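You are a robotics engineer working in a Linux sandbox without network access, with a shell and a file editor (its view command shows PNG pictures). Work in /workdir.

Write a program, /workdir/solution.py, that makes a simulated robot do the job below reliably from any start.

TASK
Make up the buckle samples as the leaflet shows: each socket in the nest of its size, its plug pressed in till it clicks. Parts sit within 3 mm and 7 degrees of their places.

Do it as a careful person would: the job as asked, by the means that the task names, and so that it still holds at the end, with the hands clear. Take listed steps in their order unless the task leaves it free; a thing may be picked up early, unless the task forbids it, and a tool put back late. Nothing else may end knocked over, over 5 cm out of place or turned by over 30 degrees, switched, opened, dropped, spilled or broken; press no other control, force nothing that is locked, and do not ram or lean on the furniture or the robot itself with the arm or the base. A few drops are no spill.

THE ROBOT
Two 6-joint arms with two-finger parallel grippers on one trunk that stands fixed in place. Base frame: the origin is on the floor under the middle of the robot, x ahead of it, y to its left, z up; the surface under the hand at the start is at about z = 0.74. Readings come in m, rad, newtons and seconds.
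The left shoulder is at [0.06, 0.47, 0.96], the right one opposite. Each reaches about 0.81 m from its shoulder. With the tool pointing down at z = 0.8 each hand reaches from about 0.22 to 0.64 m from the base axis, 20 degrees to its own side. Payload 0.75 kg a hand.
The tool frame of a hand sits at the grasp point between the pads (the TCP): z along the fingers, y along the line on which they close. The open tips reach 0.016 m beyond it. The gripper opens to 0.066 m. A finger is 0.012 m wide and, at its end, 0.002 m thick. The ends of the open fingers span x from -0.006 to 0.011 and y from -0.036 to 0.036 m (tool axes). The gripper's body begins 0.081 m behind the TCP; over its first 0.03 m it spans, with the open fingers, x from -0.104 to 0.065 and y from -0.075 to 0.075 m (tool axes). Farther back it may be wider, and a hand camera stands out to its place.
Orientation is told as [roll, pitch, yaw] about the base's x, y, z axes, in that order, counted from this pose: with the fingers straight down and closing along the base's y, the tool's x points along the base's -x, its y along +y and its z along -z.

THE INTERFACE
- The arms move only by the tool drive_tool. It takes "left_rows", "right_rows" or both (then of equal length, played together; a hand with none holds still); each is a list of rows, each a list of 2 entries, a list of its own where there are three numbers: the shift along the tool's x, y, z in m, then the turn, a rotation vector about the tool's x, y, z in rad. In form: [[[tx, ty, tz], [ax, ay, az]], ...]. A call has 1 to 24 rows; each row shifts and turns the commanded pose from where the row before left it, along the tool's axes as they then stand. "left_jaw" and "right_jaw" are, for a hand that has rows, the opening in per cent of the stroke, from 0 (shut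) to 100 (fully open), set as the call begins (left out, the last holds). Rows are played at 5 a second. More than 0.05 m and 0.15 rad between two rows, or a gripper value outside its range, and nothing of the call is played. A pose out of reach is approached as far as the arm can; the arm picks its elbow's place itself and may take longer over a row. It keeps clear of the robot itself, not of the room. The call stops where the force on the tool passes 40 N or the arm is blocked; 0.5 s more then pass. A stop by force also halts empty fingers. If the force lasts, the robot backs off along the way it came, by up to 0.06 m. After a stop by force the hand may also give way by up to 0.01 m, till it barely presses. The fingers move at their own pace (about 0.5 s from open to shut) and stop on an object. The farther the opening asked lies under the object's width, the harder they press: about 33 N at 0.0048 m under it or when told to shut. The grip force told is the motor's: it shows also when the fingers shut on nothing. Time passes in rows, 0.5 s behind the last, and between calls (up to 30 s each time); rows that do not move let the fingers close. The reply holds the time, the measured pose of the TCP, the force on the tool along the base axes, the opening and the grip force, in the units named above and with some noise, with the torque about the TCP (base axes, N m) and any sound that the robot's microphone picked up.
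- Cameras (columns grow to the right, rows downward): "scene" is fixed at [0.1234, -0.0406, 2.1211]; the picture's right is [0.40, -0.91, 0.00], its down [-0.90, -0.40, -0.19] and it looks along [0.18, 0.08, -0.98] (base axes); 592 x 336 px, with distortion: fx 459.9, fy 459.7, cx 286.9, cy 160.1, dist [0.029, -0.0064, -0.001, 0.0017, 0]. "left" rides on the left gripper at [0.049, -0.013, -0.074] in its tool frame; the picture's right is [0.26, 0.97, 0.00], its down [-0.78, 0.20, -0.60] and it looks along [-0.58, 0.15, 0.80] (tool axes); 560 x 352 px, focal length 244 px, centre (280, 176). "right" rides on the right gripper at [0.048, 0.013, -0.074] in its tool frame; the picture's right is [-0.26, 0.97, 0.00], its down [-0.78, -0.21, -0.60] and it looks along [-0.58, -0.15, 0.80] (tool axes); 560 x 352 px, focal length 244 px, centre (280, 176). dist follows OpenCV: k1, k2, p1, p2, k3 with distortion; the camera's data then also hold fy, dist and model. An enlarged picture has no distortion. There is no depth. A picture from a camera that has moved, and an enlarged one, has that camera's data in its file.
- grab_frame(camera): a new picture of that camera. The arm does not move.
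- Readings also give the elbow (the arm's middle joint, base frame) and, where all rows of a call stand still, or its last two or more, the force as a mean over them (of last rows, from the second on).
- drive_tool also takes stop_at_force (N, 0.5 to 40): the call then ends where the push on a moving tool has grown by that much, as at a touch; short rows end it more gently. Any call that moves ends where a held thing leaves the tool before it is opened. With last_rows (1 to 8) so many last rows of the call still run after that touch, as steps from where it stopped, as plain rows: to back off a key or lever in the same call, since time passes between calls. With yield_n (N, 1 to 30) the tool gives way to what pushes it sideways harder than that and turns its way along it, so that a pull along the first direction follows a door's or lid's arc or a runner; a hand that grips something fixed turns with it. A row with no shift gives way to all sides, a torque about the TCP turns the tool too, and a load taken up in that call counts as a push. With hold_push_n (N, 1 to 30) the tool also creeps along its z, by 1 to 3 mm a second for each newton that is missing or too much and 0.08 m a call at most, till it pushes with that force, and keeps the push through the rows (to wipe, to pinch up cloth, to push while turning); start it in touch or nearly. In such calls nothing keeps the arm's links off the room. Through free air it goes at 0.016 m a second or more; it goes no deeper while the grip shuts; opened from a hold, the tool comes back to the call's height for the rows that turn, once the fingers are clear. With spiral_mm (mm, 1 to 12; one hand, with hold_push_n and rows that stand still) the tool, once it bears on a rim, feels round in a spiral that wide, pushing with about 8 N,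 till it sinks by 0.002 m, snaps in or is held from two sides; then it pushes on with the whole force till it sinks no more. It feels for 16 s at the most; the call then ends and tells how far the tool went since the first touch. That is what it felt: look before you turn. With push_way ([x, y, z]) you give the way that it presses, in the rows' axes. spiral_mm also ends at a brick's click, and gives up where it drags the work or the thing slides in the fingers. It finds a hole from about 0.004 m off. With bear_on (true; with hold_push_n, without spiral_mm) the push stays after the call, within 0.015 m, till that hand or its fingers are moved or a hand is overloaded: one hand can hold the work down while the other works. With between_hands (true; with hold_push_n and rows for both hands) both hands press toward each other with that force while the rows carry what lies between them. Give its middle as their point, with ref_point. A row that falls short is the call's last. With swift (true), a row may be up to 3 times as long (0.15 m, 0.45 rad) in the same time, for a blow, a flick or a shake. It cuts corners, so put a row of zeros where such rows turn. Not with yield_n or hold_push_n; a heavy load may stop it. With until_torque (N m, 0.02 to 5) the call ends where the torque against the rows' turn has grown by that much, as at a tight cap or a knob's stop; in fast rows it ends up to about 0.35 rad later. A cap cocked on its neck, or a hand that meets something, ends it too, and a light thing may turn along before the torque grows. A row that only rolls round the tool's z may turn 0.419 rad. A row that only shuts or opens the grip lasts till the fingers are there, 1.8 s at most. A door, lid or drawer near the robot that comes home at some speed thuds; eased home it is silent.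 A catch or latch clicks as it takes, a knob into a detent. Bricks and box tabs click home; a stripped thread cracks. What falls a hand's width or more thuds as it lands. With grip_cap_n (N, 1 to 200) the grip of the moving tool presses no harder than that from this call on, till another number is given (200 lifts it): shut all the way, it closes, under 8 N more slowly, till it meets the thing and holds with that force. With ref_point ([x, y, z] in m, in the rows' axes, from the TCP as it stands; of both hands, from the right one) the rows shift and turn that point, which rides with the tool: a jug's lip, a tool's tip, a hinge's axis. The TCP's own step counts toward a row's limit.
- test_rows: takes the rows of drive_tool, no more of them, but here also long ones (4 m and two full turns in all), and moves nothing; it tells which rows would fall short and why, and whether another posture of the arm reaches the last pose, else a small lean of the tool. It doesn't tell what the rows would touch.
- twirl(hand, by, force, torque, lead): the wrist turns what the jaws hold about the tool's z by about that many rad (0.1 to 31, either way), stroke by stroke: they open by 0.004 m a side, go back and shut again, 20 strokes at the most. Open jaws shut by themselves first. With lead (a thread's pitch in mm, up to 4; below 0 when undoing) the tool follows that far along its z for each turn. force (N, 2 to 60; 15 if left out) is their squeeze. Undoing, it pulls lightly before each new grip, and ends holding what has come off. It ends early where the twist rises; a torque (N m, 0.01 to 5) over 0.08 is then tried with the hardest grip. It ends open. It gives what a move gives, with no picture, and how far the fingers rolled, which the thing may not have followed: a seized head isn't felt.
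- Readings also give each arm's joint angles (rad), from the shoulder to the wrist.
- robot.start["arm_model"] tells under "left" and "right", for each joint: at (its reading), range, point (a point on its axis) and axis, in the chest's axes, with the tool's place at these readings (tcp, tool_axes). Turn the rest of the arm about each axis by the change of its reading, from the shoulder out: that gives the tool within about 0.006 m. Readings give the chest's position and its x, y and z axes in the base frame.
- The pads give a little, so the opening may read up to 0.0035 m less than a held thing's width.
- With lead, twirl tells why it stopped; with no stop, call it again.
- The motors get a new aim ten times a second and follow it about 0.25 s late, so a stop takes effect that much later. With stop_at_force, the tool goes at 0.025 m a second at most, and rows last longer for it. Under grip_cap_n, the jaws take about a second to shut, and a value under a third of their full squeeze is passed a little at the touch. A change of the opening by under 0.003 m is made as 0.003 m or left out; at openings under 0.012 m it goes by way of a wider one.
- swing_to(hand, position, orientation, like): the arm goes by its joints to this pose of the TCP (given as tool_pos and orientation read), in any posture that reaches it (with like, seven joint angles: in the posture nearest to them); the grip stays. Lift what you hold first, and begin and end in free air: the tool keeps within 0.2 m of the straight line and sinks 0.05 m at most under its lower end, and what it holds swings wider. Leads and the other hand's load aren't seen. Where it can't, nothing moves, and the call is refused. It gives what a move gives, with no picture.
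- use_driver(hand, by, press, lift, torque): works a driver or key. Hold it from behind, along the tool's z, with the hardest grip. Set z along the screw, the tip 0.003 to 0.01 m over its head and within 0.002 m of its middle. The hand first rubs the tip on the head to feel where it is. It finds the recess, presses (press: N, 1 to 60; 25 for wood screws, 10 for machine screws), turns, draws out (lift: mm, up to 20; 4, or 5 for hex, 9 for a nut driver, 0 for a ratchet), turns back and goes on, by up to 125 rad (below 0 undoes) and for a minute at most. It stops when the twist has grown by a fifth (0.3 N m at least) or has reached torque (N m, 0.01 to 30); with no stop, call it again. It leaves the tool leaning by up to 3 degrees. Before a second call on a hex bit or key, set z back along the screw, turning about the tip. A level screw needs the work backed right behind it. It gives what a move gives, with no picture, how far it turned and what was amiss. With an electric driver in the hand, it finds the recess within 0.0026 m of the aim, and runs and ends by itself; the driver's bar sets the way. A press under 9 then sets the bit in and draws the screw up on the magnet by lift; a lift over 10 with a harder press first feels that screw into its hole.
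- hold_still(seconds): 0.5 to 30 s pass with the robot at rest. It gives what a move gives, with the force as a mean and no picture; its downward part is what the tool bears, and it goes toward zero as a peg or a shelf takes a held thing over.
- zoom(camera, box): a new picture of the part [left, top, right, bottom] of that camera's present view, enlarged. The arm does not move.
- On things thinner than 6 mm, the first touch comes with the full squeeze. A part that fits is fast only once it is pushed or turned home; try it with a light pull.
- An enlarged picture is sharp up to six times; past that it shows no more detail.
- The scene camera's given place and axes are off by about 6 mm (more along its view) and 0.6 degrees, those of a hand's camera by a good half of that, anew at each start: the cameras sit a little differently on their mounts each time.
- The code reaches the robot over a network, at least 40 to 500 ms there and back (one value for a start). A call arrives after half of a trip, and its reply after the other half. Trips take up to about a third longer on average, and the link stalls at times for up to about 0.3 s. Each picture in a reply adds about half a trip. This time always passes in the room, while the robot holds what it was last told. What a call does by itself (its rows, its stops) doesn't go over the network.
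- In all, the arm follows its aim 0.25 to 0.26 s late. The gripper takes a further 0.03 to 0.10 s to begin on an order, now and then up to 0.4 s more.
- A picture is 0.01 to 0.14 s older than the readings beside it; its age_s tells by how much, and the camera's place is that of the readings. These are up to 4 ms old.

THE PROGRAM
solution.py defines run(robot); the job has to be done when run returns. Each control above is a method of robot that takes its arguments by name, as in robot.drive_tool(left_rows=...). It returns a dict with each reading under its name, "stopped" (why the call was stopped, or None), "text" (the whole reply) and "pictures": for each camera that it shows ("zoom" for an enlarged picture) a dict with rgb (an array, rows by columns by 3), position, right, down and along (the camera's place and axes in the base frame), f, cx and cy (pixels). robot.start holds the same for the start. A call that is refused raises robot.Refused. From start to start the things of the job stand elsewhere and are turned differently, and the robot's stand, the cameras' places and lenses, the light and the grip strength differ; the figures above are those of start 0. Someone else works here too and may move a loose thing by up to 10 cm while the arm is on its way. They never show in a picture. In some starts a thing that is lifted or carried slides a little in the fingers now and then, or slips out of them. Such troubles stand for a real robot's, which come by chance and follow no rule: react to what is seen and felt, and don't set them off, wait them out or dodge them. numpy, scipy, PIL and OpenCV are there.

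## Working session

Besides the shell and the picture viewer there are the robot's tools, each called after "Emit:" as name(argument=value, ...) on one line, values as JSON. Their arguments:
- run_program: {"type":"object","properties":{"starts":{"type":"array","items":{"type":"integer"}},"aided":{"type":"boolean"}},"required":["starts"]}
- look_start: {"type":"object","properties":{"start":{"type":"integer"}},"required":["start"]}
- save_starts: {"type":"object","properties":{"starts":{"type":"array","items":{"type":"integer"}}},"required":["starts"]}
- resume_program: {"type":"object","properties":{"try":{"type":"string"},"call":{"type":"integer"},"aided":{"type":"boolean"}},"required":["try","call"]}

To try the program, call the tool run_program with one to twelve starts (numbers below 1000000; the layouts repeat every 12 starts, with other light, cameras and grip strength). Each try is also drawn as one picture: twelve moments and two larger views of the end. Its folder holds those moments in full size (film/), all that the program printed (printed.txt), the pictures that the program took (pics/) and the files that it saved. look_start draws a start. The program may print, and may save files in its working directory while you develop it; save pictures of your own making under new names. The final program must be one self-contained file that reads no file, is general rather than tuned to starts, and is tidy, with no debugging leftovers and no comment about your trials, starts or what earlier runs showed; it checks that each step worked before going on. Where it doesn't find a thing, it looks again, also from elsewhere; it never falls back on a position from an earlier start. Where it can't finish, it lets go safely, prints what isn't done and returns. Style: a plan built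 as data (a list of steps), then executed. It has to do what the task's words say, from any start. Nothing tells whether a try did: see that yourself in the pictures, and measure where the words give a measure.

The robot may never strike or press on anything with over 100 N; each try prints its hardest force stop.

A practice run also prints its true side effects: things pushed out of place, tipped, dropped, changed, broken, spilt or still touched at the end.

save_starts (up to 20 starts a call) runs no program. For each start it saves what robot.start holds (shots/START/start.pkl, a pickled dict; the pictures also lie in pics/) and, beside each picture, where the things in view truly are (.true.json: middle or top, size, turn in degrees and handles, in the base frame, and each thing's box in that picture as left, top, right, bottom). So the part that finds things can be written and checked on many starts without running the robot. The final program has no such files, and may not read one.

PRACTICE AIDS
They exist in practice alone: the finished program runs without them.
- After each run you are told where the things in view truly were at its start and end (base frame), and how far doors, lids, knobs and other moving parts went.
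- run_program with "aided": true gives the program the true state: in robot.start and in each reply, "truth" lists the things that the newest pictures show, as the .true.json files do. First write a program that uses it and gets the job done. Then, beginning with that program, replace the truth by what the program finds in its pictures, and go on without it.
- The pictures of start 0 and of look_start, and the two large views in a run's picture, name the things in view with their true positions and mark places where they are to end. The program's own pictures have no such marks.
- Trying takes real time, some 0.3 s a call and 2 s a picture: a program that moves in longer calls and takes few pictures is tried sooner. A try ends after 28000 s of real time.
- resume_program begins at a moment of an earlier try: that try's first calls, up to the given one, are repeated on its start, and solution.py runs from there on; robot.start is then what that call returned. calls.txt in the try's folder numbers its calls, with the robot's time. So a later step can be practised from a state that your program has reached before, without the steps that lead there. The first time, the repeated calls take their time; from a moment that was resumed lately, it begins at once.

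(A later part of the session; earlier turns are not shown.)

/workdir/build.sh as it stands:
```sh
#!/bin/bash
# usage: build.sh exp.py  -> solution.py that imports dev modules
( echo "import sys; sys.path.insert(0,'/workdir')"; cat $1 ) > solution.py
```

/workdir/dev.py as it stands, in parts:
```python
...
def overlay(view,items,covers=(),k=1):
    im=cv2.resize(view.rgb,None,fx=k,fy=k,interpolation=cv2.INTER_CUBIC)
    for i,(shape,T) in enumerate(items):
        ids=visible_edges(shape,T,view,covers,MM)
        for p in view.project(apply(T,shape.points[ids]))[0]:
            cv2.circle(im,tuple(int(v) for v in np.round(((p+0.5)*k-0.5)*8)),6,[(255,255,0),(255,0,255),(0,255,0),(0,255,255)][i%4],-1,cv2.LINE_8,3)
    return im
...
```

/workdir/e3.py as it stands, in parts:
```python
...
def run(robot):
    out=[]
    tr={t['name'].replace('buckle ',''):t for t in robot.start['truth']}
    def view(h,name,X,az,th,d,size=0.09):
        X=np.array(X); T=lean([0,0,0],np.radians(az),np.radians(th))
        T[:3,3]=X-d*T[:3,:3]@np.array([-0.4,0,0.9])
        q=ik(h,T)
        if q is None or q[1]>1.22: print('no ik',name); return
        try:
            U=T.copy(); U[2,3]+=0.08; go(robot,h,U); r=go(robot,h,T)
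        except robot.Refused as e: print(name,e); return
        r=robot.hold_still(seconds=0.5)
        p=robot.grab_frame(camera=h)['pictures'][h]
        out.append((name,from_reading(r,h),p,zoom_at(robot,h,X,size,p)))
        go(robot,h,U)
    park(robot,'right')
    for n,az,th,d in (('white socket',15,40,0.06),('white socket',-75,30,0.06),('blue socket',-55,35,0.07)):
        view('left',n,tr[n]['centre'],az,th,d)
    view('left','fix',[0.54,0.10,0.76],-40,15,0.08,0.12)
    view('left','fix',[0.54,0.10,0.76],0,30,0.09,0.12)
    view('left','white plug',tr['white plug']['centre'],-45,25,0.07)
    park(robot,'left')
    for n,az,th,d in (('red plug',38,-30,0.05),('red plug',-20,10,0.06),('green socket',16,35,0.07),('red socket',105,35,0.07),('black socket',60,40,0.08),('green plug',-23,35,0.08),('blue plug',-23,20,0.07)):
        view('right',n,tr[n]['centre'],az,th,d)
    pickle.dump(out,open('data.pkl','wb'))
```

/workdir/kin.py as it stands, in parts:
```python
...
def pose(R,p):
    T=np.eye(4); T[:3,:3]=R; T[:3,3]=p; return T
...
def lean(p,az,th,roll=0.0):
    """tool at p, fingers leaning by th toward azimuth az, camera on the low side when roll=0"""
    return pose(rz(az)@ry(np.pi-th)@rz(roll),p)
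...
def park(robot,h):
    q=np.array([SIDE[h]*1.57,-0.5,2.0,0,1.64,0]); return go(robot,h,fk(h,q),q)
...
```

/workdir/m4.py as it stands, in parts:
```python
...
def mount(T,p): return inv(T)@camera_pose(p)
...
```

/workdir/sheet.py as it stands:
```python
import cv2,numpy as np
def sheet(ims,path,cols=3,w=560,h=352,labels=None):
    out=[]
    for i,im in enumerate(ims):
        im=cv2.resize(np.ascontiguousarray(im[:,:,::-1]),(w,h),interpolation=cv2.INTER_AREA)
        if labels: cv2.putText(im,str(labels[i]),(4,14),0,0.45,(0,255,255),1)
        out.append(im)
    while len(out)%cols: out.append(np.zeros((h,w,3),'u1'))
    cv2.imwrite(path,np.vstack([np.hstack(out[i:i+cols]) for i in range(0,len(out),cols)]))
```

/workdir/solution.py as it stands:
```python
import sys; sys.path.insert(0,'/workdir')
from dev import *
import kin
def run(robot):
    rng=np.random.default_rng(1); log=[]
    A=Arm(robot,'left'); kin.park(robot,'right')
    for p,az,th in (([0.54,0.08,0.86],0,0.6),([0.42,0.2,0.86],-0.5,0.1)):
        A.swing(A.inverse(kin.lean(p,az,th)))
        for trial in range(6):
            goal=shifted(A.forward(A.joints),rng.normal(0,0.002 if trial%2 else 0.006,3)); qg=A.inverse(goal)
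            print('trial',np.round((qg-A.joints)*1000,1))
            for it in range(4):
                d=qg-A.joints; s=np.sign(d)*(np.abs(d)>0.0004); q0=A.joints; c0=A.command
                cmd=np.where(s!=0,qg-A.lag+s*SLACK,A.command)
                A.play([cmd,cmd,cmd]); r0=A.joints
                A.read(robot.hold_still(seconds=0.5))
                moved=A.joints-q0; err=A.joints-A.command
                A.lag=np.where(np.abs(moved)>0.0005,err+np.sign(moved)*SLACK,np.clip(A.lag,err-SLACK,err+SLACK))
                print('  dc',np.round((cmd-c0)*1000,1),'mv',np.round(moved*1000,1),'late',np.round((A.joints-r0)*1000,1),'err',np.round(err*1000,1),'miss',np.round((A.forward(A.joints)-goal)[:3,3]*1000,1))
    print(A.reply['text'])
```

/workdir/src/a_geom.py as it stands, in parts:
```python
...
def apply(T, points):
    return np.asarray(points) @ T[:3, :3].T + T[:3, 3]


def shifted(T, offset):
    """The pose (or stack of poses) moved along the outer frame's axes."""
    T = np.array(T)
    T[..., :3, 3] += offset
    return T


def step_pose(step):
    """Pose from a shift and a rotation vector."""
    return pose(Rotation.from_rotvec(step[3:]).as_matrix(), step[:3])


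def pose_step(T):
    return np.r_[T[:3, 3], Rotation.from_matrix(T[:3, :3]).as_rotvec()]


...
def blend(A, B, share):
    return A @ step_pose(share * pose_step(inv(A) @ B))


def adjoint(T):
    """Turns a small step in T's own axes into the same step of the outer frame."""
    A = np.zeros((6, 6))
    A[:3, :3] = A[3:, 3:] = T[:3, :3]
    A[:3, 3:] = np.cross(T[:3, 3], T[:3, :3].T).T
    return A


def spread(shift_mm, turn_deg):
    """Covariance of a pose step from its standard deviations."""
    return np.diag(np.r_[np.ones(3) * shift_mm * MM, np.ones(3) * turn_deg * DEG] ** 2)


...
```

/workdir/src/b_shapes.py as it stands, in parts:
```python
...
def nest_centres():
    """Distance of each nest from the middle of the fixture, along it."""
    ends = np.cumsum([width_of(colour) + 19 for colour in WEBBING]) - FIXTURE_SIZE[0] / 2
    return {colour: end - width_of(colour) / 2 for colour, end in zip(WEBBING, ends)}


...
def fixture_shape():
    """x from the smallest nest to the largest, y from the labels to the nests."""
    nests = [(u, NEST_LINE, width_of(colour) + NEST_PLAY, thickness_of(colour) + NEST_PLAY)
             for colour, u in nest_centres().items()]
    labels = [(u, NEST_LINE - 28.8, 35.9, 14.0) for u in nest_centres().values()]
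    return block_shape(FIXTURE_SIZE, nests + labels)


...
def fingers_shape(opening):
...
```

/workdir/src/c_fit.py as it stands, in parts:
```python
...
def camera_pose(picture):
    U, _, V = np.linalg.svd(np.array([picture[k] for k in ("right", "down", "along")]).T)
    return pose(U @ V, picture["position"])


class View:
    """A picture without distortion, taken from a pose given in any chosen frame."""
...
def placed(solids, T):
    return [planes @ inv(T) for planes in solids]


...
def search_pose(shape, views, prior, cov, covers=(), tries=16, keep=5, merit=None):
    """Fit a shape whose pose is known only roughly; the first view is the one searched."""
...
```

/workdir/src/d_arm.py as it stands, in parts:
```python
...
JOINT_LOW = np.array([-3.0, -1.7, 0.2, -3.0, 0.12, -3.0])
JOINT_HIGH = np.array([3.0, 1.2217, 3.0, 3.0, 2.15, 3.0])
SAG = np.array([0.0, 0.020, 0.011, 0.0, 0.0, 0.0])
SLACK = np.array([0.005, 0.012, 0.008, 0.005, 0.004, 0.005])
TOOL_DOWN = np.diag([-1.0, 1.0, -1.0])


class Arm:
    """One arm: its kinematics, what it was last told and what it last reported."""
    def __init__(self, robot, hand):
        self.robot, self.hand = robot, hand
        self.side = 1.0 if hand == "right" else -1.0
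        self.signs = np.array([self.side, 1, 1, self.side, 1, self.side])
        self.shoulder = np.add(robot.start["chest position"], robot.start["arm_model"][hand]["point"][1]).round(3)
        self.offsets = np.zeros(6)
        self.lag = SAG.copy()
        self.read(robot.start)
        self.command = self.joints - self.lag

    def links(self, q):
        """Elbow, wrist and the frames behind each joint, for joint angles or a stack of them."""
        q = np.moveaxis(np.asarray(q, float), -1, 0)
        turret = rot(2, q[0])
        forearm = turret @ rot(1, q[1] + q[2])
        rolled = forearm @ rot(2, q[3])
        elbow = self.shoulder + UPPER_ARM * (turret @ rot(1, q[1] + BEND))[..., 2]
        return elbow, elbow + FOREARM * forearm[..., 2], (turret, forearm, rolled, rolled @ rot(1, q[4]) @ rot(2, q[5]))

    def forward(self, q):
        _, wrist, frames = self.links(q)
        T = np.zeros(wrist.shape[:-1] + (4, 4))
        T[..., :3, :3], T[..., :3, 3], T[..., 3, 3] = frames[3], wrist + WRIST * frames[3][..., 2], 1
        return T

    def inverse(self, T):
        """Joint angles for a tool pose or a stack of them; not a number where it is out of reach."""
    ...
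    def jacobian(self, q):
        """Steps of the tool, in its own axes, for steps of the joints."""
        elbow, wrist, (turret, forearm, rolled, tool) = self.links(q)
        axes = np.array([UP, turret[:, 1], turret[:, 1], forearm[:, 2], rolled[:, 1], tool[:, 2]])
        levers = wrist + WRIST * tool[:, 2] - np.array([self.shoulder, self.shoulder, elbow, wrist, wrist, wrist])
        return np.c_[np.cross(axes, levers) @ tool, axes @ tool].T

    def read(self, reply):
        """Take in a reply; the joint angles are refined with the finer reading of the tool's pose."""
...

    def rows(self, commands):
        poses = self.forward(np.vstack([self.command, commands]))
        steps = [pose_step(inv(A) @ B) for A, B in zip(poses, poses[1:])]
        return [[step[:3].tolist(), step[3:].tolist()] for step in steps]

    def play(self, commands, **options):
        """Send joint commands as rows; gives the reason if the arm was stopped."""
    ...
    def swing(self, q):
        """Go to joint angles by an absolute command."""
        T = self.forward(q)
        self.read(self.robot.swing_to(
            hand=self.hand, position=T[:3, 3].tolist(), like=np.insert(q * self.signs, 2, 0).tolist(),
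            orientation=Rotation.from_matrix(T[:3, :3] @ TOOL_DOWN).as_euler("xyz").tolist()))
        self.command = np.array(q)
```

```bash
cd /workdir; head -32 runs/013_start0/printed.txt
```

```text
trial [  9.2 -10.9  13.7  -1.4  -6.9   7.5]
  dc [ 10.2 -35.3  34.5 -14.4  -9.4  21.1] mv [ 10.1  -6.4  19.   -3.8 -14.2   5.5] late [ 0.2 -0.5  0.7  0.1 -0.1  0. ] err [-4.1 36.5  8.2  2.6 -3.2 -7. ] miss [-0.8  0.4 -4.4]
  dc [-10.9  -4.5 -21.2  12.4  15.2   2. ] mv [ -3.   -2.3 -13.6  -1.5  19.5   8.7] late [-0.2 -1.   0.1  0.5 -0.2 -0.1] err [  3.8  38.7  15.9 -11.3   1.1  -0.3] miss [-0.7 -0.6  0.8]
  dc [ 12.1  -2.2  24.4  13.9 -20.3 -16.7] mv [  4.8  -3.7  11.   11.8 -22.7  -6.6] late [ 0.2 -0.2  0.1 -0.1  0.3 -0.3] err [ -3.5  37.2   2.4 -13.3  -1.4   9.9] miss [2.3 0.3 1.1]
  dc [-12.7  25.5 -18.6 -18.   18.4   0. ] mv [ -4.1  -0.2  -2.5  -8.5  21.2 -10.4] late [-0.1  0.  -0.4  0.  -0.1  0. ] err [ 5.1 11.5 18.5 -3.8  1.3 -0.5] miss [-1.3  1.1  0.5]
trial [ -1.2 -12.5  20.8   4.1  -6.3  -7. ]
  dc [ -1.2 -36.5  36.8  14.1 -14.3  -7. ] mv [ -3.2 -12.8  26.5  16.  -15.1  -3.1] late [-0.3 -0.2  0.2  0.4  0.1 -1.3] err [ 3.2 35.3  8.2 -1.9  0.6  3.4] miss [ 0.2 -0.6 -0.6]
  dc [ 11.9   0.  -21.7 -21.9  16.7  -4. ] mv [  4.4  -2.3  -5.7 -23.5   9.5  -3.6] late [-0.1 -1.  -0.5 -0.3 -2.  -0.5] err [-4.4 33.  24.2 -3.5 -6.6  3.8] miss [-0.2  0.3  0.6]
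  dc [-12.5  26.5   0.   21.6  -8.8   0. ] mv [-1.4  0.4 -0.8 16.3 -6.1 -4.7] late [-0.2  0.   0.1  0.2 -0.4  0.7] err [ 6.7  6.9 23.4 -8.8 -3.9 -0.9] miss [ 1.6 -0.5  2.1]
  dc [ -1.    2.1  16.8 -14.7  13.3  14.3] mv [-3.5  2.6  1.1 -3.2 14.8  8. ] late [-0.1  0.   1.2  0.6 -0.2 -0. ] err [ 4.2  7.4  7.6  2.7 -2.4 -7.2] miss [-1.6  0.7 -0.7]
trial [  0.1 -20.1  30.3   4.7  -8.7  -7.2]
  dc [  0.  -44.1  30.3  14.7 -16.7 -17.2] mv [ -0.3 -14.5  28.    7.8 -11.7 -10.5] late [-0.4 -1.2  1.6  1.1 -0.2 -0.6] err [ 3.9 37.   5.3 -4.2  2.6 -0.5] miss [ 0.5 -0.6 -2.2]
  dc [  0.   -5.6   2.3 -13.1  11.   13.3] mv [-0.5 -8.9  6.6 -8.6  0.   6.6] late [-0.  -0.3  0.2 -0.   0.2  0. ] err [ 3.4 33.7  9.6  0.3 -8.3 -7.1] miss [-1.3 -0.7  0.2]
  dc [ 10.1  27.3 -20.3  15.5   3.  -13.4] mv [ 3.2  4.9 -8.6 14.2  6.9 -4.3] late [ 0.1 -0.  -0.5  0.1  0.3 -1.2] err [-3.5 11.3 21.3 -0.9 -4.3  1.9] miss [2.3 1.6 1. ]
  dc [-12.3 -25.6  20.3 -18.7 -12.   11. ] mv [ -3.1  -0.1   1.  -19.1  -9.5   8.1] late [ 0.  -0.6  0.7 -0.1 -0.   0. ] err [ 5.8 36.8  1.9 -1.3 -1.8 -1. ] miss [-0.5 -2.6 -0.3]
trial [ 0.9 -0.4 -3.3 -1.9  2.6  3.5]
  dc [ 10.9   0.  -19.3  -1.9  10.6   3.5] mv [ 1.5 -1.2 -5.4 -3.   9.8  3.7] late [ 0.  -0.3 -0.4  0.7 -0.1 -0.1] err [-3.6 35.5 15.8 -2.4 -2.7 -0.7] miss [0.1 1.  0.9]
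  dc [-10.7  24.9  18.2  11.1 -15.1   0. ] mv [ -3.    1.7   6.8  13.2 -13.4  -3.5] late [ 0.1  1.3  0.3 -0.3  0.8  0.3] err [ 4.1 12.4  4.4 -0.3 -1.  -4.3] miss [ 0.  -0.4 -0.9]
  dc [ 12.3 -24.8 -20.7 -22.1  14.3  13.3] mv [  3.5  -1.2  -8.7 -27.3  16.   16.1] late [ 0.3 -0.8  0.1 -0.2 -0.2  0.3] err [-4.7 35.9 16.4 -5.4  0.6 -1.5] miss [-1.2  0.4  0.1]
  dc [-11.2  24.4  20.   25.2 -17.7 -22.8] mv [ -1.6   1.    6.2  26.3 -18.9 -18.9] late [-0.  -0.2  1.3 -0.4  0.  -0.1] err [ 5.  12.5  2.7 -4.3 -0.6  2.4] miss [ 1.3 -0.6  0.1]
trial [ -7.5  -3.6  17.4   8.7  -7.8 -17.7]
  dc [ -7.5 -27.6  17.4   8.7  -7.8 -17.7] mv [ -8.6  -2.7  18.8  10.   -8.7 -14.2] late [-0.1 -0.2  0.1 -0.   0.1 -0. ] err [ 3.8 37.4  4.1 -3.  -1.4  5.9] miss [-0.6 -0.2 -0.9]
  dc [ 11.1  -0.9 -17.4 -11.2   8.8  -3.4] mv [  3.3  -1.6  -8.5 -13.9  15.    0.2] late [ 0.1 -0.5 -5.5 -1.8  4.6  0.6] err [-4.1 36.6 13.  -5.7  4.8  9.4] miss [-0.2  1.2  1.4]
  dc [-12.1  24.8  23.1  22.7 -22.2  -3.6] mv [ -4.8   0.6   8.8  25.8 -22.5 -12.5] late [-0.2  0.5  0.3  0.1 -0.2 -0.3] err [ 3.3 12.5 -1.3 -2.6  4.5  0.5] miss [ 0.7 -1.6  0.8]
  dc [ 12.6   0.  -17.7 -23.1  16.3  18.9] mv [  6.6   0.8  -1.5 -26.6  10.7  16.9] late [ 0.1  0.2 -0.6 -0.   0.3  0.1] err [-2.7 13.2 15.  -6.1 -1.  -1.5] miss [-0.3  1.6 -1.6]
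trial [ 1.8  3.5 -4.6 -1.   0.   2.6]
  dc [ 1.8  3.5 -4.6 -1.   0.   2.6] mv [ 0.1 -0.  -0.5  0.7 -0.3 -0.1] late [ 0.  -0.1 -0.2  0.6 -0.2 -0.2] err [-4.3  9.7 19.1 -4.4 -1.3 -4.2] miss [-0.9 -0.1  0.8]
  dc [  1.6   3.5  -4.1 -11.7   0.    2.7] mv [ 0.2  0.5 -0.8 -0.2 -2.9  0.7] late [ 0.4  0.   0.3  0.1 -1.3  0.1] err [-5.7  6.6 22.3  7.1 -4.3 -6.2] miss [-0.5 -0.7  1. ]
  dc [ 1.4  3.1 -3.2 -1.5 11.3  2. ] mv [  3.    4.1  -5.6 -13.9  10.3   5. ] late [ 0.1  0.4 -0.6  0.1  0.1  0. ] err [-4.1  7.6 19.9 -5.3 -5.3 -3.2] miss [-0.9  0.8 -1. ]
  dc [-11.6 -25.   18.4  22.4 -15.  -13. ] mv [-3.2 -0.8  0.8 20.9 -3.7 -1. ] late [-0.  -0.8  0.5 -0.1  0.   0.1] err [ 4.3 31.8  2.4 -6.8  6.1  8.8] miss [0.4 0.1 0.9]
trial [ -9.5  -7.7  13.    0.9  -5.1 -10.1]
  dc [-18.2  -7.6   8.9  13.6 -13.1 -29.4] mv [ -9.  -12.   14.4   6.7 -12.  -14.6] late [-0.1 -0.2  0.4  0.3  0.2 -0.2] err [ 4.8 27.5  3.8 -1.  -0.9  4.4] miss [1.8 0.  1.7]
```

```bash
cd /workdir; cat > e7.py <<'E'
from dev import *
import kin
def run(robot):
    log=[]
    A=Arm(robot,'left'); kin.park(robot,'right')
    A.swing(A.inverse(kin.lean([0.5,0.12,0.86],0,0.6)))
    def rec(tag): log.append((tag,A.command.copy(),A.joints.copy(),A.reply['left_ft_force'],A.reply['time_s'],A.reply['left_joint angles']))
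    rec('s')
    for i in range(6): A.play([A.command]); rec('zero')
    for i in range(3): A.read(robot.hold_still(seconds=3)); rec('hold')
    for j,step,n in ((0,0.001,25),(0,-0.001,25),(4,0.001,20),(4,-0.001,20),(1,0.002,20),(1,-0.002,20)):
        for i in range(n):
            A.play([A.command+step*np.eye(6)[j]]); rec('j%d'%j)
    pickle.dump(log,open('data.pkl','wb'))
E
./build.sh e7.py
```

```text
(no output)
```

Emit:
run_program(starts=[0])

```text
start 0: the program ran to its end; ended at 121 s after 141 calls; force stops 0; side effects: none; picture: runs/014_start0/film.png
truly, at the start (base frame, m): white buckle socket middle [0.469, 0.38, 0.76], turned -75.0 degrees; red buckle socket middle [0.351, -0.051, 0.761], turned 15.0 degrees; blue buckle socket middle [0.432, 0.101, 0.762], turned 35.0 degrees; green buckle socket middle [0.416, -0.035, 0.764], turned -74.0 degrees; black buckle socket middle [0.622, -0.068, 0.766], turned 150.0 degrees; white buckle plug middle [0.587, 0.053, 0.745], turned 9.0 degrees; red buckle plug middle [0.294, -0.113, 0.746], turned 38.0 degrees; blue buckle plug middle [0.498, -0.265, 0.778], turned -113.0 degrees; green buckle plug middle [0.366, -0.208, 0.777], turned -113.0 degrees; black buckle plug middle [0.454, -0.246, 0.774], turned -113.0 degrees; plug holder middle [0.41, -0.227, 0.758], turned -113.0 degrees; socket holder middle [0.551, 0.245, 0.748], turned -90.0 degrees
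truly, at the end (base frame, m): white buckle socket middle [0.469, 0.38, 0.76], turned -75.0 degrees; red buckle socket middle [0.351, -0.051, 0.761], turned 15.0 degrees; blue buckle socket middle [0.432, 0.101, 0.762], turned 35.0 degrees; green buckle socket middle [0.416, -0.035, 0.764], turned -74.0 degrees; black buckle socket middle [0.622, -0.068, 0.766], turned 150.0 degrees; white buckle plug middle [0.587, 0.053, 0.745], turned 9.0 degrees; red buckle plug middle [0.294, -0.113, 0.746], turned 38.0 degrees; blue buckle plug middle [0.498, -0.265, 0.778], turned -113.0 degrees; green buckle plug middle [0.366, -0.208, 0.777], turned -113.0 degrees; black buckle plug middle [0.454, -0.246, 0.774], turned -113.0 degrees; socket holder middle [0.551, 0.245, 0.748], turned -90.0 degrees; buckle leaflet middle [0.817, -0.031, 0.873], turned -88.0 degrees; plug holder middle [0.41, -0.227, 0.758], turned -113.0 degrees; red webbing roll middle [0.856, 0.34, 0.752], turned 90.0 degrees
```

```bash
cd /workdir; cat > plot.py <<'E'
import numpy as np, cv2
def plots(rows,path,W=1100,H=130):
    im=np.full((H*len(rows),W,3),255,'u1')
    for i,(name,curves) in enumerate(rows):
        lo=min(np.nanmin(c) for c in curves); hi=max(np.nanmax(c) for c in curves)+1e-9
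        for k,c in enumerate(curves):
            pts=np.c_[np.linspace(50,W-5,len(c)),i*H+H-8-(np.array(c)-lo)/(hi-lo)*(H-20)]
            col=[(200,0,0),(0,0,220),(0,150,0),(0,150,200)][k%4]
            cv2.polylines(im,[(pts*8).astype(np.int32)],False,col,1,cv2.LINE_AA,3)
            for p in pts: cv2.circle(im,tuple(int(v) for v in p),1,col,-1)
        cv2.putText(im,'%.1f'%hi,(0,i*H+14),0,0.4,(0,0,0)); cv2.putText(im,'%.1f'%lo,(0,i*H+H-6),0,0.4,(0,0,0)); cv2.putText(im,name,(0,i*H+H//2),0,0.45,(0,0,0))
        im[i*H]=180
    cv2.imwrite(path,im)
E
python3 - <<'E'
import pickle,numpy as np
from plot import plots
L=pickle.load(open('runs/014_start0/data.pkl','rb'))
c=np.array([l[1] for l in L]); q=np.array([l[2] for l in L])
plots([('q%d'%j,[(c[:,j]-c[0,j])*1000,(q[:,j]-c[0,j])*1000]) for j in range(6)],'my/a.png')
E
```

```text
(no output)
```

View /workdir/my/a.png

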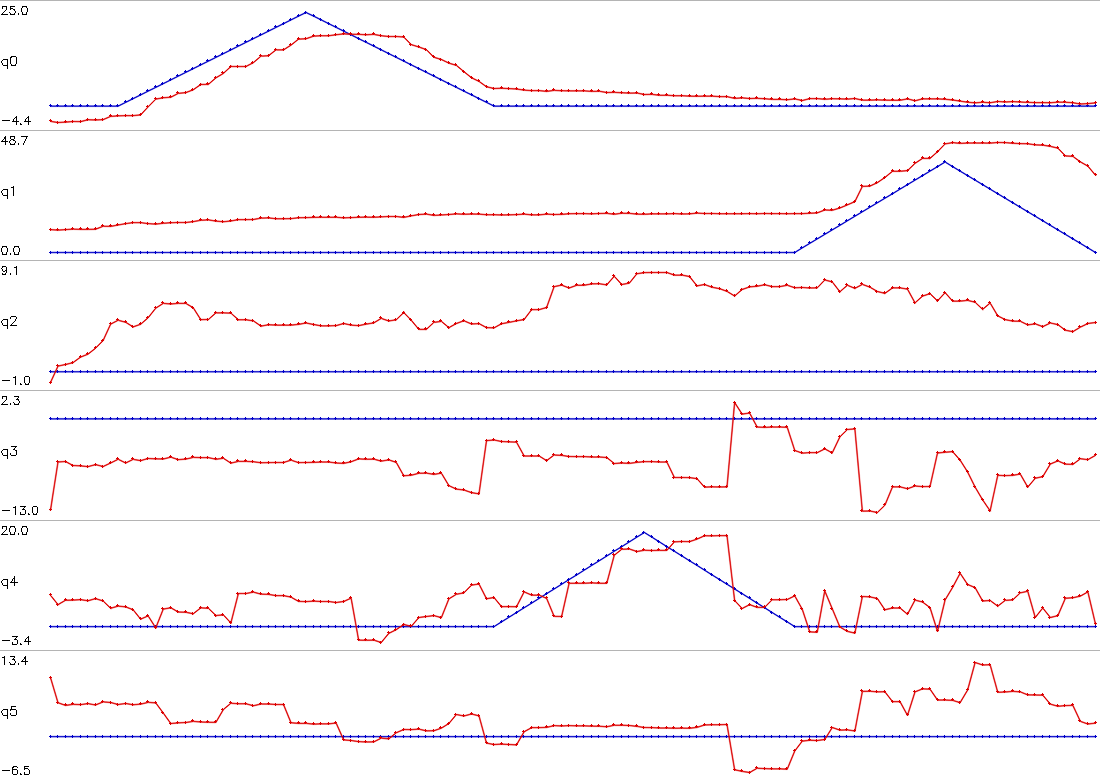

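```bash
cd /workdir; python3 - <<'E'
import pickle
D=pickle.load(open('runs/005_start0/data.pkl','rb'))
for t in D['truth'][5:]: print(t)
s=pickle.load(open('shots/0/start.pkl','rb')); print({k:(v.shape if hasattr(v,'shape') else v) for k,v in s['pictures']['left'].items()})
D=pickle.load(open('runs/012_start0/data.pkl','rb')); print({k:(v.shape if hasattr(v,'shape') else v) for k,v in D[0]['cal'].items()})
E
cat pm.py | head -60; cat sheet.py ortho.py; grep -n zoom runs/012_start0/calls.txt | head -3
```

```text
{'name': 'white buckle plug', 'centre': [0.587, 0.053, 0.745], 'size': [0.03, 0.011, 0.047], 'yaw': 9.0, 'tilt': 90, 'foot_top_z': [0.74, 0.751]}
{'name': 'red buckle plug', 'centre': [0.294, -0.113, 0.746], 'size': [0.035, 0.011, 0.049], 'yaw': 38.0, 'tilt': 90, 'foot_top_z': [0.74, 0.751]}
{'name': 'blue buckle plug', 'centre': [0.498, -0.265, 0.778], 'size': [0.042, 0.012, 0.052], 'yaw': -113.0, 'tilt': 0, 'foot_top_z': [0.752, 0.804]}
{'name': 'green buckle plug', 'centre': [0.366, -0.208, 0.777], 'size': [0.048, 0.012, 0.054], 'yaw': -113.0, 'tilt': 0, 'foot_top_z': [0.75, 0.804]}
{'name': 'black buckle plug', 'centre': [0.454, -0.246, 0.774], 'size': [0.06, 0.013, 0.059], 'yaw': -113.0, 'tilt': 0, 'foot_top_z': [0.745, 0.804]}
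{'position': (3,), 'right': (3,), 'down': (3,), 'along': (3,), 'f': 244.1, 'cx': 280.0, 'cy': 176.0, 'age_s': 0.117, 'rgb': (352, 560, 3)}
{'position': (3,), 'right': (3,), 'down': (3,), 'along': (3,), 'f': 488.3, 'cx': 280.0, 'cy': 212.0, 'age_s': 0.092, 'rgb': (352, 560, 3)}
from dev import *
WEB=dict(white=20,red=25,blue=32,green=38,black=50)
P=dict(t0=9.0,t1=0.08,bev=0.15,notch=5.5,rf=2.7,slot0=4.0,slot1=8.3,slotw=0.0,wallx=2.0,wally=2.2,collar=9.0,foot=18.0,
       head=22.0,rh=4.0,s0=4.2,s1=7.8,s2=11.3,s3=15.0,pt0=5.4,pt1=0.0,cw0=2.75,cw1=0.0,ro=2.6,ri=5.6,bz=10.3,bo=0.4,bm=1.8,tipx=4.7,tipz=3.0,bi=7.3,tt=1.5,
       gap=18.0,end=18.0,cl=1.0,ct=1.0,far=24.0,near=41.0,fh=20.0,depth=12.0,laby=28.5,labw=18,labh=7)
def socket_shape(w,P=P):
    W,T,H=w+10,P['t0']+P['t1']*w,32+0.4*w; x,z=W/2,H/2
    lo,hi=-z+P['foot'],z-P['collar']; r=P['rf']
    notch=arc(x,(lo+hi)/2,P['notch'],(hi-lo)/2,270,90,9)
    half=arc(x-r,-z+r,r,r,-90,0,4)+notch+[(x,z)]
    s=Shape((W,T,H),1.0); s.prism(mirrored(half),1,(-T/2,T/2),P['bev'])
    for side in (-1,1): s.marking(rectangle(-w/2-P['slotw'],w/2+P['slotw'],-z+P['slot0'],-z+P['slot1']),1,side*T/2,side)
    s.marking(rectangle(-x+P['wallx'],x-P['wallx'],-T/2+P['wally'],T/2-P['wally']),2,z,1)
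    s.slab(mirrored(half[:5]),T/2); s.slab(mirrored(half[-2:]),T/2)
    for i in range(0,8,2): s.slab(mirrored([notch[i],notch[i+2]]),T/2)
    return s.done()
def plug_shape(w,P=P):
    W,T,H=w+10,P['t0']+P['t1']*w,39+0.4*w; x,z=W/2,H/2; r=P['rh']; neck=z-P['head']
    s=Shape((W,T,H),1.0)
    head=mirrored([(x,neck)]+arc(x-r,z-r,r,r,0,90,5)); s.prism(head,1,(-T/2,T/2),P['bev']); s.slab(head,T/2)
    for side in (-1,1):
        for a,b in ((P['s0'],P['s1']),(P['s2'],P['s3'])): s.marking(rectangle(-w/2,w/2,z-b,z-a),1,side*T/2,side)
    t=(P['pt0']+P['pt1']*(w-25))/2; c=P['cw0']+P['cw1']*(w-25)
    mid=mirrored([(c-P['tt'],-z),(c,-z+P['tipz']),(c,neck-0.5)]); s.prism(mid,1,(-t,t)); s.slab(mid,t)
    arm=[(x-P['tipx'],-z),(x-P['bm']-0.9,-z+P['tipz']),(x-P['bo'],neck-P['bz']-2),(x-P['bo'],neck-P['bz']),(x-P['ro'],neck-P['bz']),(x-P['ro'],neck-0.5),(x-P['ri'],neck-0.5),(x-P['bi'],-z+P['tipz'])]
    for o in (arm,[(-a,b) for a,b in arm[::-1]]):
        s.prism(o,1,(-t,t)); s.slab(o[:4]+o[-1:] if o is arm else o[4:]+o[:1],t)
    return s.done()
def nests(P=P):
    out={}; x=0
    for c,w in WEB.items():
        out[c]=x+(w+10+P['cl'])/2; x+=w+10+P['cl']+P['gap']
    x-=P['gap']
    return {c:v-x/2 for c,v in out.items()},x/2+P['end']
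def fixture_shape(P=P):
    N,L=nests(P); s=Shape((2*L,65,20),2.5)
    o=rectangle(-L,L,-P['near'],P['far']); s.prism(o,2,(-P['fh'],0)); s.solids.append(hull_planes(box_corners((-L,L),(-P['near'],P['far']),(-P['fh'],0))))
    for c,w in WEB.items():
        a,b=(w+10+P['cl'])/2,(P['t0']+P['t1']*w+P['ct'])/2
        s.marking(rectangle(N[c]-a,N[c]+a,-b,b),2,0,1)
        s.marking(rectangle(N[c]-P['labw'],N[c]+P['labw'],-P['laby']-P['labh'],-P['laby']+P['labh']),2,0,1)
    return s.done()
def refine(data,names,iters=4,reach=1.5):
    """data: list of [builder, view, T, covers, priorcov]"""
    for it in range(iters):
        A=np.zeros((len(names),)*2); b=np.zeros(len(names)); sc=[]
        for d in data:
            mk,v,T,cov=d[:4]; s=mk(P); f=fit_pose(s,[v],T,T,d[4] if len(d)>4 else spread(10,10),cov,reaches=(3,2,1.5,1.5)); d[2]=T=f.pose; sc.append(f.score)
            ids=visible_edges(s,T,v,cov,MM); px,n,J=edge_lines(s,T,v,ids); off,st=find_edges(v,px,n,reach if it>1 else 2.5)
            w=st/(1+(off/(0.8 if it>1 else 2))**2)**2; D=[]
            for k in names:
                e=1e-4; s2=mk({**P,k:P[k]+e})
                if len(s2.points)!=len(s.points): e=-e; s2=mk({**P,k:P[k]+e})
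                D.append(np.sum((v.project(apply(T,s2.points[ids]))[0]-px)*n,1)/e if len(s2.points)==len(s.points) else 0*off)
            D=np.array(D).T; H=(J.T*w)@J+inv(d[4] if len(d)>4 else spread(10,10)); X=(J.T*w)@D
            A+=(D.T*w)@D-X.T@np.linalg.solve(H,X); b+=(D.T*w)@off-X.T@np.linalg.solve(H,(J.T*w)@off)
        C=inv(A+np.eye(len(names))*2); dx=C@b
        for k,x in zip(names,dx): P[k]+=x
    print('scores',np.round(sc,2)); print({k:(round(float(P[k]),3),round(float(np.sqrt(C[i,i])*0.5),3)) for i,k in enumerate(names)})
import cv2,numpy as np
def sheet(ims,path,cols=3,w=560,h=352,labels=None):
    out=[]
    for i,im in enumerate(ims):
        im=cv2.resize(np.ascontiguousarray(im[:,:,::-1]),(w,h),interpolation=cv2.INTER_AREA)
        if labels: cv2.putText(im,str(labels[i]),(4,14),0,0.45,(0,255,255),1)
        out.append(im)
    while len(out)%cols: out.append(np.zeros((h,w,3),'u1'))
    cv2.imwrite(path,np.vstack([np.hstack(out[i:i+cols]) for i in range(0,len(out),cols)]))
from kin import *
import pickle,cv2
def ortho(pics,z,x0,x1,y0,y1,res):
    # image: rows = -x, cols = -y
    xs=np.arange(x1,x0,-res); ys=np.arange(y1,y0,-res)
    X,Y=np.meshgrid(xs,ys,indexing='ij'); P=np.stack([X,Y,np.full_like(X,z)],-1)
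    out=np.zeros(X.shape+(3,),np.uint8); best=np.zeros(X.shape)
    for p in pics:
        C=np.linalg.inv(cam_pose(p)); Q=P@C[:3,:3].T+C[:3,3]
        u=p['cx']+p['f']*Q[...,0]/Q[...,2]; v=p['cy']+p.get('fy',p['f'])*Q[...,1]/Q[...,2]
        h,w=p['rgb'].shape[:2]
        m=np.minimum(np.minimum(u,w-1-u),np.minimum(v,h-1-v))
        im=cv2.remap(p['rgb'],u.astype('f4'),v.astype('f4'),cv2.INTER_LINEAR)
        k=m>best; out[k]=im[k]; best[k]=m[k]
    return out
if __name__=='__main__':
    ims=[]
    for s in range(12):
        d=pickle.load(open(f'runs/005_start{s}/data.pkl','rb'))
        im=ortho(d['z'],0.76,0.22,0.76,-0.45,0.55,0.00125)[:,:,::-1].copy()
        for h in (0.47,-0.47):
            for r in (0.6,0.7,0.745): cv2.circle(im,(int((0.55-h)/0.00125),int((0.76-0.06)/0.00125)),int(r/0.00125),(0,255,255),1)
        cv2.putText(im,str(s),(5,20),0,0.7,(0,255,255),2)
        ims.append(im)
    cv2.imwrite('my/a.png',np.vstack([np.hstack(ims[i:i+2]) for i in (0,2,4)]))
    cv2.imwrite('my/b.png',np.vstack([np.hstack(ims[i:i+2]) for i in (6,8,10)]))
4:4 4.2 s zoom
188:188 219.0 s zoom
```

```bash
cd /workdir; python3 - <<'E'
import re
s=open('src/d_arm.py').read()
a=s.index('        self.offsets = np.zeros(6)'); b=s.index('    def links')
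s=s[:a]+'''        self.offsets = np.zeros(6)
        self.held = None
        self.read(robot.start)
        self.command = self.joints.copy()
        self.mount = inv(self.forward(self.joints)) @ camera_pose(robot.start["pictures"][hand])

    @property
    def angles(self):
        """The best guess of the true joint angles."""
        return self.joints + self.offsets

    @property
    def tool(self):
        return self.forward(self.angles)

'''+s[b:]
a=s.index('    def rows(self')
s=s[:a]+'''    def allows(self, angles):
        with np.errstate(invalid="ignore"):
            q = angles - self.offsets
            return np.all((q >= JOINT_LOW) & (q <= JOINT_HIGH), axis=-1)

    def play(self, commands, **options):
        """Send joint commands as rows."""
        for first in range(0, len(commands), 24):
            poses = self.forward(np.vstack([self.command, commands[first:first + 24]]))
            steps = [pose_step(inv(A) @ B) for A, B in zip(poses, poses[1:])]
            rows = [[step[:3].tolist(), step[3:].tolist()] for step in steps]
            self.read(self.robot.drive_tool(**{self.hand + "_rows": rows}, **options))
            self.command = np.array(commands[first:first + 24][-1])
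            if self.reply["stopped"]:
                self.command = self.joints - SAG
                raise Setback(f"the {self.hand} arm was stopped: {self.reply['stopped']}")

    def follow(self, path, free=True, **options):
        """Move through joint angles. Each joint is led by its friction; in free air
        the arm's rest shows where its command really lies."""
        path = np.vstack([self.angles, path]) - self.offsets
        commands, way = [], np.zeros(6)
        for before, after in zip(path, path[1:]):
            way = np.where(np.abs(after - before) > 1e-4, np.clip((after - before) / 0.001, -1, 1), way)
            lead = np.where(way != 0, way * SLACK, self.command + SAG - path[0])
            commands.append(np.minimum(after - SAG + lead, JOINT_HIGH + 0.015))
        self.play(commands + commands[-1:], **options)
        if free:
            middle = self.joints - SAG
            sure = (np.abs(self.joints - path[0]) > 0.003) & (np.abs(way) == 1)
            told = np.where(sure, middle + way * SLACK, np.clip(self.command, middle - 1.3 * SLACK, middle + 1.3 * SLACK))
            self.command = self.command + TRUST * (told - self.command)

    def line(self, goal, step):
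        """Joint angles along a straight line to a tool pose."""
        start = self.tool
        distance, angle = gap(start, goal)
        count = int(max(distance / step, angle / 0.06)) + 1
        path = self.inverse(np.array([blend(start, goal, (k + 1) / count) for k in range(count)]))
        if not np.all(np.abs(np.diff(np.vstack([self.angles, path]), axis=0)) < 0.6):
            raise Setback(f"the {self.hand} arm cannot reach so far")
        return path

    def glide(self, goal, step=8 * MM, **options):
        self.follow(self.line(goal, step), **options)

    def home_in(self, goal, point, limits, tries=5):
        """Correct the tool until a point of it lies within limits along the axes of a frame on it."""
        for _ in range(tries):
            miss = pose_step(inv(goal @ point) @ self.tool @ point)
            if np.all(np.abs(miss) <= limits):
                return True
            self.glide(goal)
        return False

    def set_jaws(self, opening, rows=3, **options):
        share = float(np.clip(100 * opening / FULL_OPENING, 0, 100))
        self.play([self.command] * rows, **{self.hand + "_jaw": share}, **options)

    def swing(self, q):
        """Go to joint angles by an absolute command."""
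        T = self.forward(q)
        self.read(self.robot.swing_to(
            hand=self.hand, position=T[:3, 3].tolist(), like=np.insert(q * self.signs, 2, 0).tolist(),
            orientation=Rotation.from_matrix(T[:3, :3] @ TOOL_DOWN).as_euler("xyz").tolist()))
        self.command = np.array(q)

    def look(self, box):
        """An enlarged picture from the hand's camera, placed in the tool's axes."""
        reply = self.robot.zoom(camera=self.hand, box=[int(v) for v in box])
        self.read(reply)
        return View(reply["pictures"]["zoom"], self.mount)
'''
s=s.replace('''TOOL_DOWN = np.diag([-1.0, 1.0, -1.0])
''','''TRUST = np.array([0.7, 0.7, 0.7, 0.4, 0.4, 0.4])
TOOL_DOWN = np.diag([-1.0, 1.0, -1.0])
FULL_OPENING = 66 * MM


class Setback(Exception):
    """A step did not work as planned."""
''').replace("SLACK = np.array([0.005, 0.012, 0.008, 0.005, 0.004, 0.005])","SLACK = np.array([0.004, 0.012, 0.007, 0.002, 0.002, 0.002])")
open('src/d_arm.py','w').write(s)
E
cat > src/e_world.py <<'E'


# ------------------------------------------------------------------ things, and what the hands' cameras tell about them

OFFSET_SPREAD = np.array([0.012, 0.012, 0.015, 0.04, 0.02, 0.05])
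HAND_PICTURE = np.array([560, 352])


class Thing:
    """Something on the table, with its pose and the covariance of that pose in its own axes."""

    def __init__(self, name, shape):
        self.name, self.shape = name, shape
        self.pose, self.doubt = None, None

    @property
    def centre(self):
        return self.pose[:3, 3]

    def rest_at(self, T, shift_mm, turn_deg, height=None, tilt_deg=0.1):
        """Take the level pose nearest to T, on the table unless a height is given."""
        axis = np.argmax(np.abs(T[2, :3]))
        upright = T[:3, axis] * np.sign(T[2, axis])
        level = Rotation.from_rotvec(np.cross(upright, UP)).as_matrix() @ T[:3, :3]
        z = TABLE_Z + self.shape.size[axis] / 2 if height is None else height
        self.pose = pose(level, (T[0, 3], T[1, 3], z))
        back = adjoint(pose(level.T))
        self.doubt = back @ spread([shift_mm, shift_mm, 0.3], [tilt_deg, tilt_deg, turn_deg]) @ back.T


class Grip(namedtuple("Grip", "part pose doubt")):
    """A part in a hand, with its pose in the tool's axes."""


class Surveyor:
    """Learns the errors of the arms' joint readings, and the fixture's pose, from what the hands see."""

    def __init__(self, arms, fixture):
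        self.arms, self.fixture = list(arms), fixture
        self.cov = np.diag(np.r_[OFFSET_SPREAD, OFFSET_SPREAD, np.zeros(6)] ** 2)
        self.cov[12:, 12:] = fixture.doubt
        self.last = {arm: arm.joints for arm in self.arms}

    def expect(self, arm, thing):
        """Where the thing should be in the tool's axes, how that depends on the unknowns, and its covariance."""
        first = 6 * self.arms.index(arm)
        moved = min(1.0, np.linalg.norm(arm.joints - self.last[arm]))
        self.last[arm] = arm.joints
        self.cov[first:first + 6, first:first + 6] += np.eye(6) * moved * 0.002 ** 2
        seen = inv(arm.tool) @ thing.pose
        back = adjoint(inv(seen))
        H = np.zeros((6, 18))
        H[:, first:first + 6] = -back @ arm.jacobian(arm.angles)
        own = thing.doubt
        if thing is self.fixture:
            H[:, 12:], own = np.eye(6), 0
        return seen, H, H @ self.cov @ H.T + back @ spread(0.7, 0.25) @ back.T + own

    def learn(self, expected, fit):
        seen, H, S = expected
        gain = self.cov @ H.T @ inv(S)
        step = gain @ pose_step(inv(seen) @ fit.pose)
        self.cov = self.cov - gain @ (S - fit.cov) @ gain.T
        for k, arm in enumerate(self.arms):
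            arm.offsets = arm.offsets + step[6 * k:6 * k + 6]
        self.fixture.pose = self.fixture.pose @ step_pose(step[12:])


def picture_box(arm, points, border):
    """The part of the hand camera's picture that holds points given in the tool's axes."""
    local = apply(inv(arm.mount), points)
    depth = np.maximum(local[:, 2:], 0.03)
    pixels, extra = HAND_PICTURE / 2 + arm.focus * local[:, :2] / depth, arm.focus * border / depth
    low, high = (pixels - extra).min(axis=0), (pixels + extra).max(axis=0)
    half = HAND_PICTURE / 2 * np.clip(np.max((high - low) / HAND_PICTURE), 0.2, 1)
    middle = np.clip((low + high) / 2, half, HAND_PICTURE - half)
    return np.r_[middle - half, middle + half].round()


def calibrate_mount(arm):
    """Find where the camera really sits by fitting the open fingers to its picture."""
    view = arm.look([140, 70, 420, 246])
    fit = search_pose(fingers_shape(arm.opening / MM), [view], np.eye(4), spread(3.5, 0.35))
    if fit.score > 0.7:
        arm.mount = inv(fit.pose) @ arm.mount
    return fit.score
E
python3 - <<'E'
s=open('/workdir/src/d_arm.py').read()
s=s.replace('''robot.start["pictures"][hand])
''','''robot.start["pictures"][hand])
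        self.focus = robot.start["pictures"][hand]["f"]
''')
open('/workdir/src/d_arm.py','w').write(s)
E
cat > x.py <<'E'
# experiment helpers
from dev import *
import kin,time
def from_truth(truth):
    out={}
    for t in truth:
        w=t['name'].split()
        if len(w)==3 and w[1]=='buckle':
            th=Thing(w[0]+' '+w[2],(socket_shape if w[2]=='socket' else plug_shape)(w[0]))
            R=rot(2,t['yaw']*DEG)@rot(0,t['tilt']*DEG)
            th.rest_at(pose(R,t['centre']),2,2,height=t['centre'][2] if t['foot_top_z'][1]>0.8 else None,tilt_deg=1 if t['foot_top_z'][1]>0.8 else 0.1)
            out[th.name]=th
    return out
Y0={1:-.05,9:-.05,10:-.05,5:.05,7:.05,11:.05,8:.18}
def fixture_at(y0):
    F=Thing('fixture',fixture_shape()); F.rest_at(pose(rot(2,-90*DEG),(0.534,y0,0)),5,1,tilt_deg=0.03); return F
def edge_grasp(part,alpha,flip,depth=3):
    z=np.array([0,np.sin(alpha),-np.cos(alpha)]); y=np.array([1.,0,0])*flip; R=np.c_[np.cross(y,z),y,z]
    c=np.array([0,0,part.shape.size[2]/2-(4.65 if 'socket' in part.name else 12.5)*MM])
    return pose(R,c+z*depth*MM-R@np.array([2.9,0,16])*MM)
def face_grasp(part,beta,flip,down=10):
    z=np.array([np.sin(beta),0,-np.cos(beta)]); y=np.array([0,1.,0])*flip; R=np.c_[np.cross(y,z),y,z]
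    c=np.array([0,0,part.shape.size[2]/2-down*MM])
    return pose(R,c+z*4*MM-R@np.array([2.9,0,16])*MM)
def jmove(A,q):
    n=int(max(np.abs(q-A.angles).max()/0.1,gap(A.forward(q),A.tool)[0]/0.025))+2
    A.follow(A.angles+(q-A.angles)*((np.arange(n)+1)/n)[:,None])
def fmt(s): return '[%s | %s]'%(' '.join('%.2f'%v for v in s[:3]*1000),' '.join('%.2f'%v for v in s[3:]/DEG))
N=[0]
def save(view,items,covers,tag):
    N[0]+=1; cv2.imwrite('v%03d_%s.png'%(N[0],tag),overlay(view,items,covers)[:,:,::-1])
    pickle.dump((view.rgb,view.f,view.centre,view.T,[T for s,T in items]),open('v%03d_%s.pkl'%(N[0],tag),'wb'))
def covers_of(A):
    c=fingers_shape(A.opening/MM).solids
    return c+(placed(A.held.part.shape.solids,A.held.pose) if A.held else [])
def see(A,S,thing,box=None,extra=(),learn=True):
    ex=S.expect(A,thing); v=A.look(box if box is not None else picture_box(A,apply(ex[0],thing.shape.corners),0.012)); ex=S.expect(A,thing)
    cov=covers_of(A)+list(extra); f=search_pose(thing.shape,[v],ex[0],ex[2],cov)
    save(v,[(thing.shape,f.pose)],cov,thing.name.replace(' ','_'))
    if learn: S.learn(ex,f)
    print('see',thing.name,'%.2f'%f.score,f.count,'innov',fmt(pose_step(inv(ex[0])@f.pose)),'sd',fmt(np.sqrt(np.diag(f.cov))))
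    return A.tool@f.pose
def see_held(A,doubt=None):
    g=A.held; v=A.look(picture_box(A,apply(g.pose,g.part.shape.corners),0.008)); cov=fingers_shape(A.opening/MM).solids
    f=search_pose(g.part.shape,[v],g.pose,g.doubt if doubt is None else doubt,cov); save(v,[(g.part.shape,f.pose)],cov,'held')
    print('held %.2f'%f.score,f.count,'innov',fmt(pose_step(inv(g.pose)@f.pose)),'sd',fmt(np.sqrt(np.diag(f.cov))))
    A.held=Grip(g.part,f.pose,g.doubt)
def pick(A,S,part,G,width):
    pre=lambda T: T@G@pose(p=(0,0,-0.04))
    jmove(A,A.inverse(shifted(pre(part.pose),(0,0,0.06)))); A.set_jaws(0.066,1); A.glide(pre(part.pose))
    T=see(A,S,part); A.glide(T@G@pose(p=(0,0,-0.02)),**{A.hand+'_jaw':min(100,(width+0.016)/0.066*100)})
    T=see(A,S,part); A.glide(T@G,step=0.005); ok=A.home_in(T@G,pose(p=(0.003,0,0.016)),np.r_[[0.0012]*3,[0.02]*3])
    print('at grasp',ok,fmt(pose_step(inv(T@G)@A.tool))); t0=A.tool
    A.set_jaws(0,5); print('closed',A.opening,A.reply[A.hand+'_grasp_force'],fmt(pose_step(inv(t0)@A.tool)))
    A.held=Grip(part,inv(A.tool)@T,spread(1.2,3))
    A.glide(shifted(A.tool,(0,0,0.05))); see_held(A)
def nest_pose(F,colour,part):
    return F@pose(p=(nest_centres()[colour]*MM,NEST_LINE*MM,(FIXTURE_SIZE[2]/2-NEST_DEPTH)*MM+part.shape.size[2]/2))
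def best(A,opts,poses):
    out=[]
    for tag,G in opts:
        for k,Ts in enumerate(poses):
            q=[A.inverse(T@G) for T in Ts]
            if all(A.allows(a) and a[2]>0.45 and a[4]>0.3 for a in q): out.append((tag,k,G))
    return out
E
cat > e8.py <<'E'
from x import *
def run(robot):
    P=from_truth(robot.start['truth']); F=fixture_at(0)
    L,R=Arm(robot,'left'),Arm(robot,'right'); S=Surveyor([L,R],F); A=L
    kin.park(robot,'right'); A.swing(A.inverse(kin.lean([0.42,0.15,0.92],-0.6,0.1))); robot.hold_still(seconds=0.5)
    print('mount',calibrate_mount(A),A.mount[:3,3])
    for p,az,th in (([0.5,0.12,0.87],-0.3,0.3),([0.53,0.03,0.86],-1.2,0.7),([0.52,0.03,0.85],0,0.7)):
        jmove(A,A.inverse(kin.lean(p,az,th))); see(A,S,F,[0,0,560,352]); print(A.offsets*1000,F.centre)
    part=P['blue socket']; N0=nest_pose(F.pose,'blue',part)
    opts=best(A,[((a,f),edge_grasp(part,a*DEG,f)) for a in (-45,-40,40,45) for f in (-1,1)],[(part.pose,N0),(part.pose,N0@pose(rot(2,np.pi)))])
    print([o[:2] for o in opts])
    opts=[o for o in opts if (part.pose@o[2])[2,0]<0] or opts
    tag,k,G=opts[0]; print(tag,k)
    pick(A,S,part,G,part.shape.size[0])
    turn=pose(rot(2,np.pi*k)); bottom=pose(p=(0,0,-part.shape.size[2]/2))
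    def tool_for(Fp,up,dx=0,dy=0): return shifted(nest_pose(Fp,'blue',part)@turn,(dx,dy,up))@inv(A.held.pose)
    jmove(A,A.inverse(tool_for(F.pose,0.08))); A.glide(tool_for(F.pose,0.025))
    for trial,(dx,dy) in enumerate([(0,0),(0.0015,0),(-0.0015,0.001),(0,0)]):
        see_held(A); Fp=see(A,S,F,[110,70,450,284])
        A.glide(tool_for(Fp,0.015,dx,dy)); Fp=see(A,S,F,[110,70,450,284])
        ok=A.home_in(tool_for(Fp,0.0145,dx,dy),A.held.pose@bottom,np.array([0.001,0.0005,0.001,0.02,0.02,0.012]),6)
        miss=lambda: fmt(pose_step(inv(tool_for(Fp,0)@A.held.pose@bottom)@A.tool@A.held.pose@bottom))
        print('hover',ok,miss())
        way=(A.tool[:3,:3].T@-UP).tolist()
        t0=A.reply['time_s']; A.play([A.command]*5,hold_push_n=10,spiral_mm=4,push_way=way)
        print('after',miss(),A.reply['time_s']-t0,A.reply['text'].split('left_tool_pos')[0],A.reply['text'].split('chest axes')[1][50:],A.reply['left_ft_force'])
        see_held(A); Fp=see(A,S,F,[110,70,450,284],learn=False); print('seen',miss())
        A.command=A.joints-SAG
        A.glide(shifted(A.tool,(0,0,0.03)),step=0.004); A.glide(tool_for(Fp,0.025))
E
./build.sh e8.py
```

```text
(no output)
```

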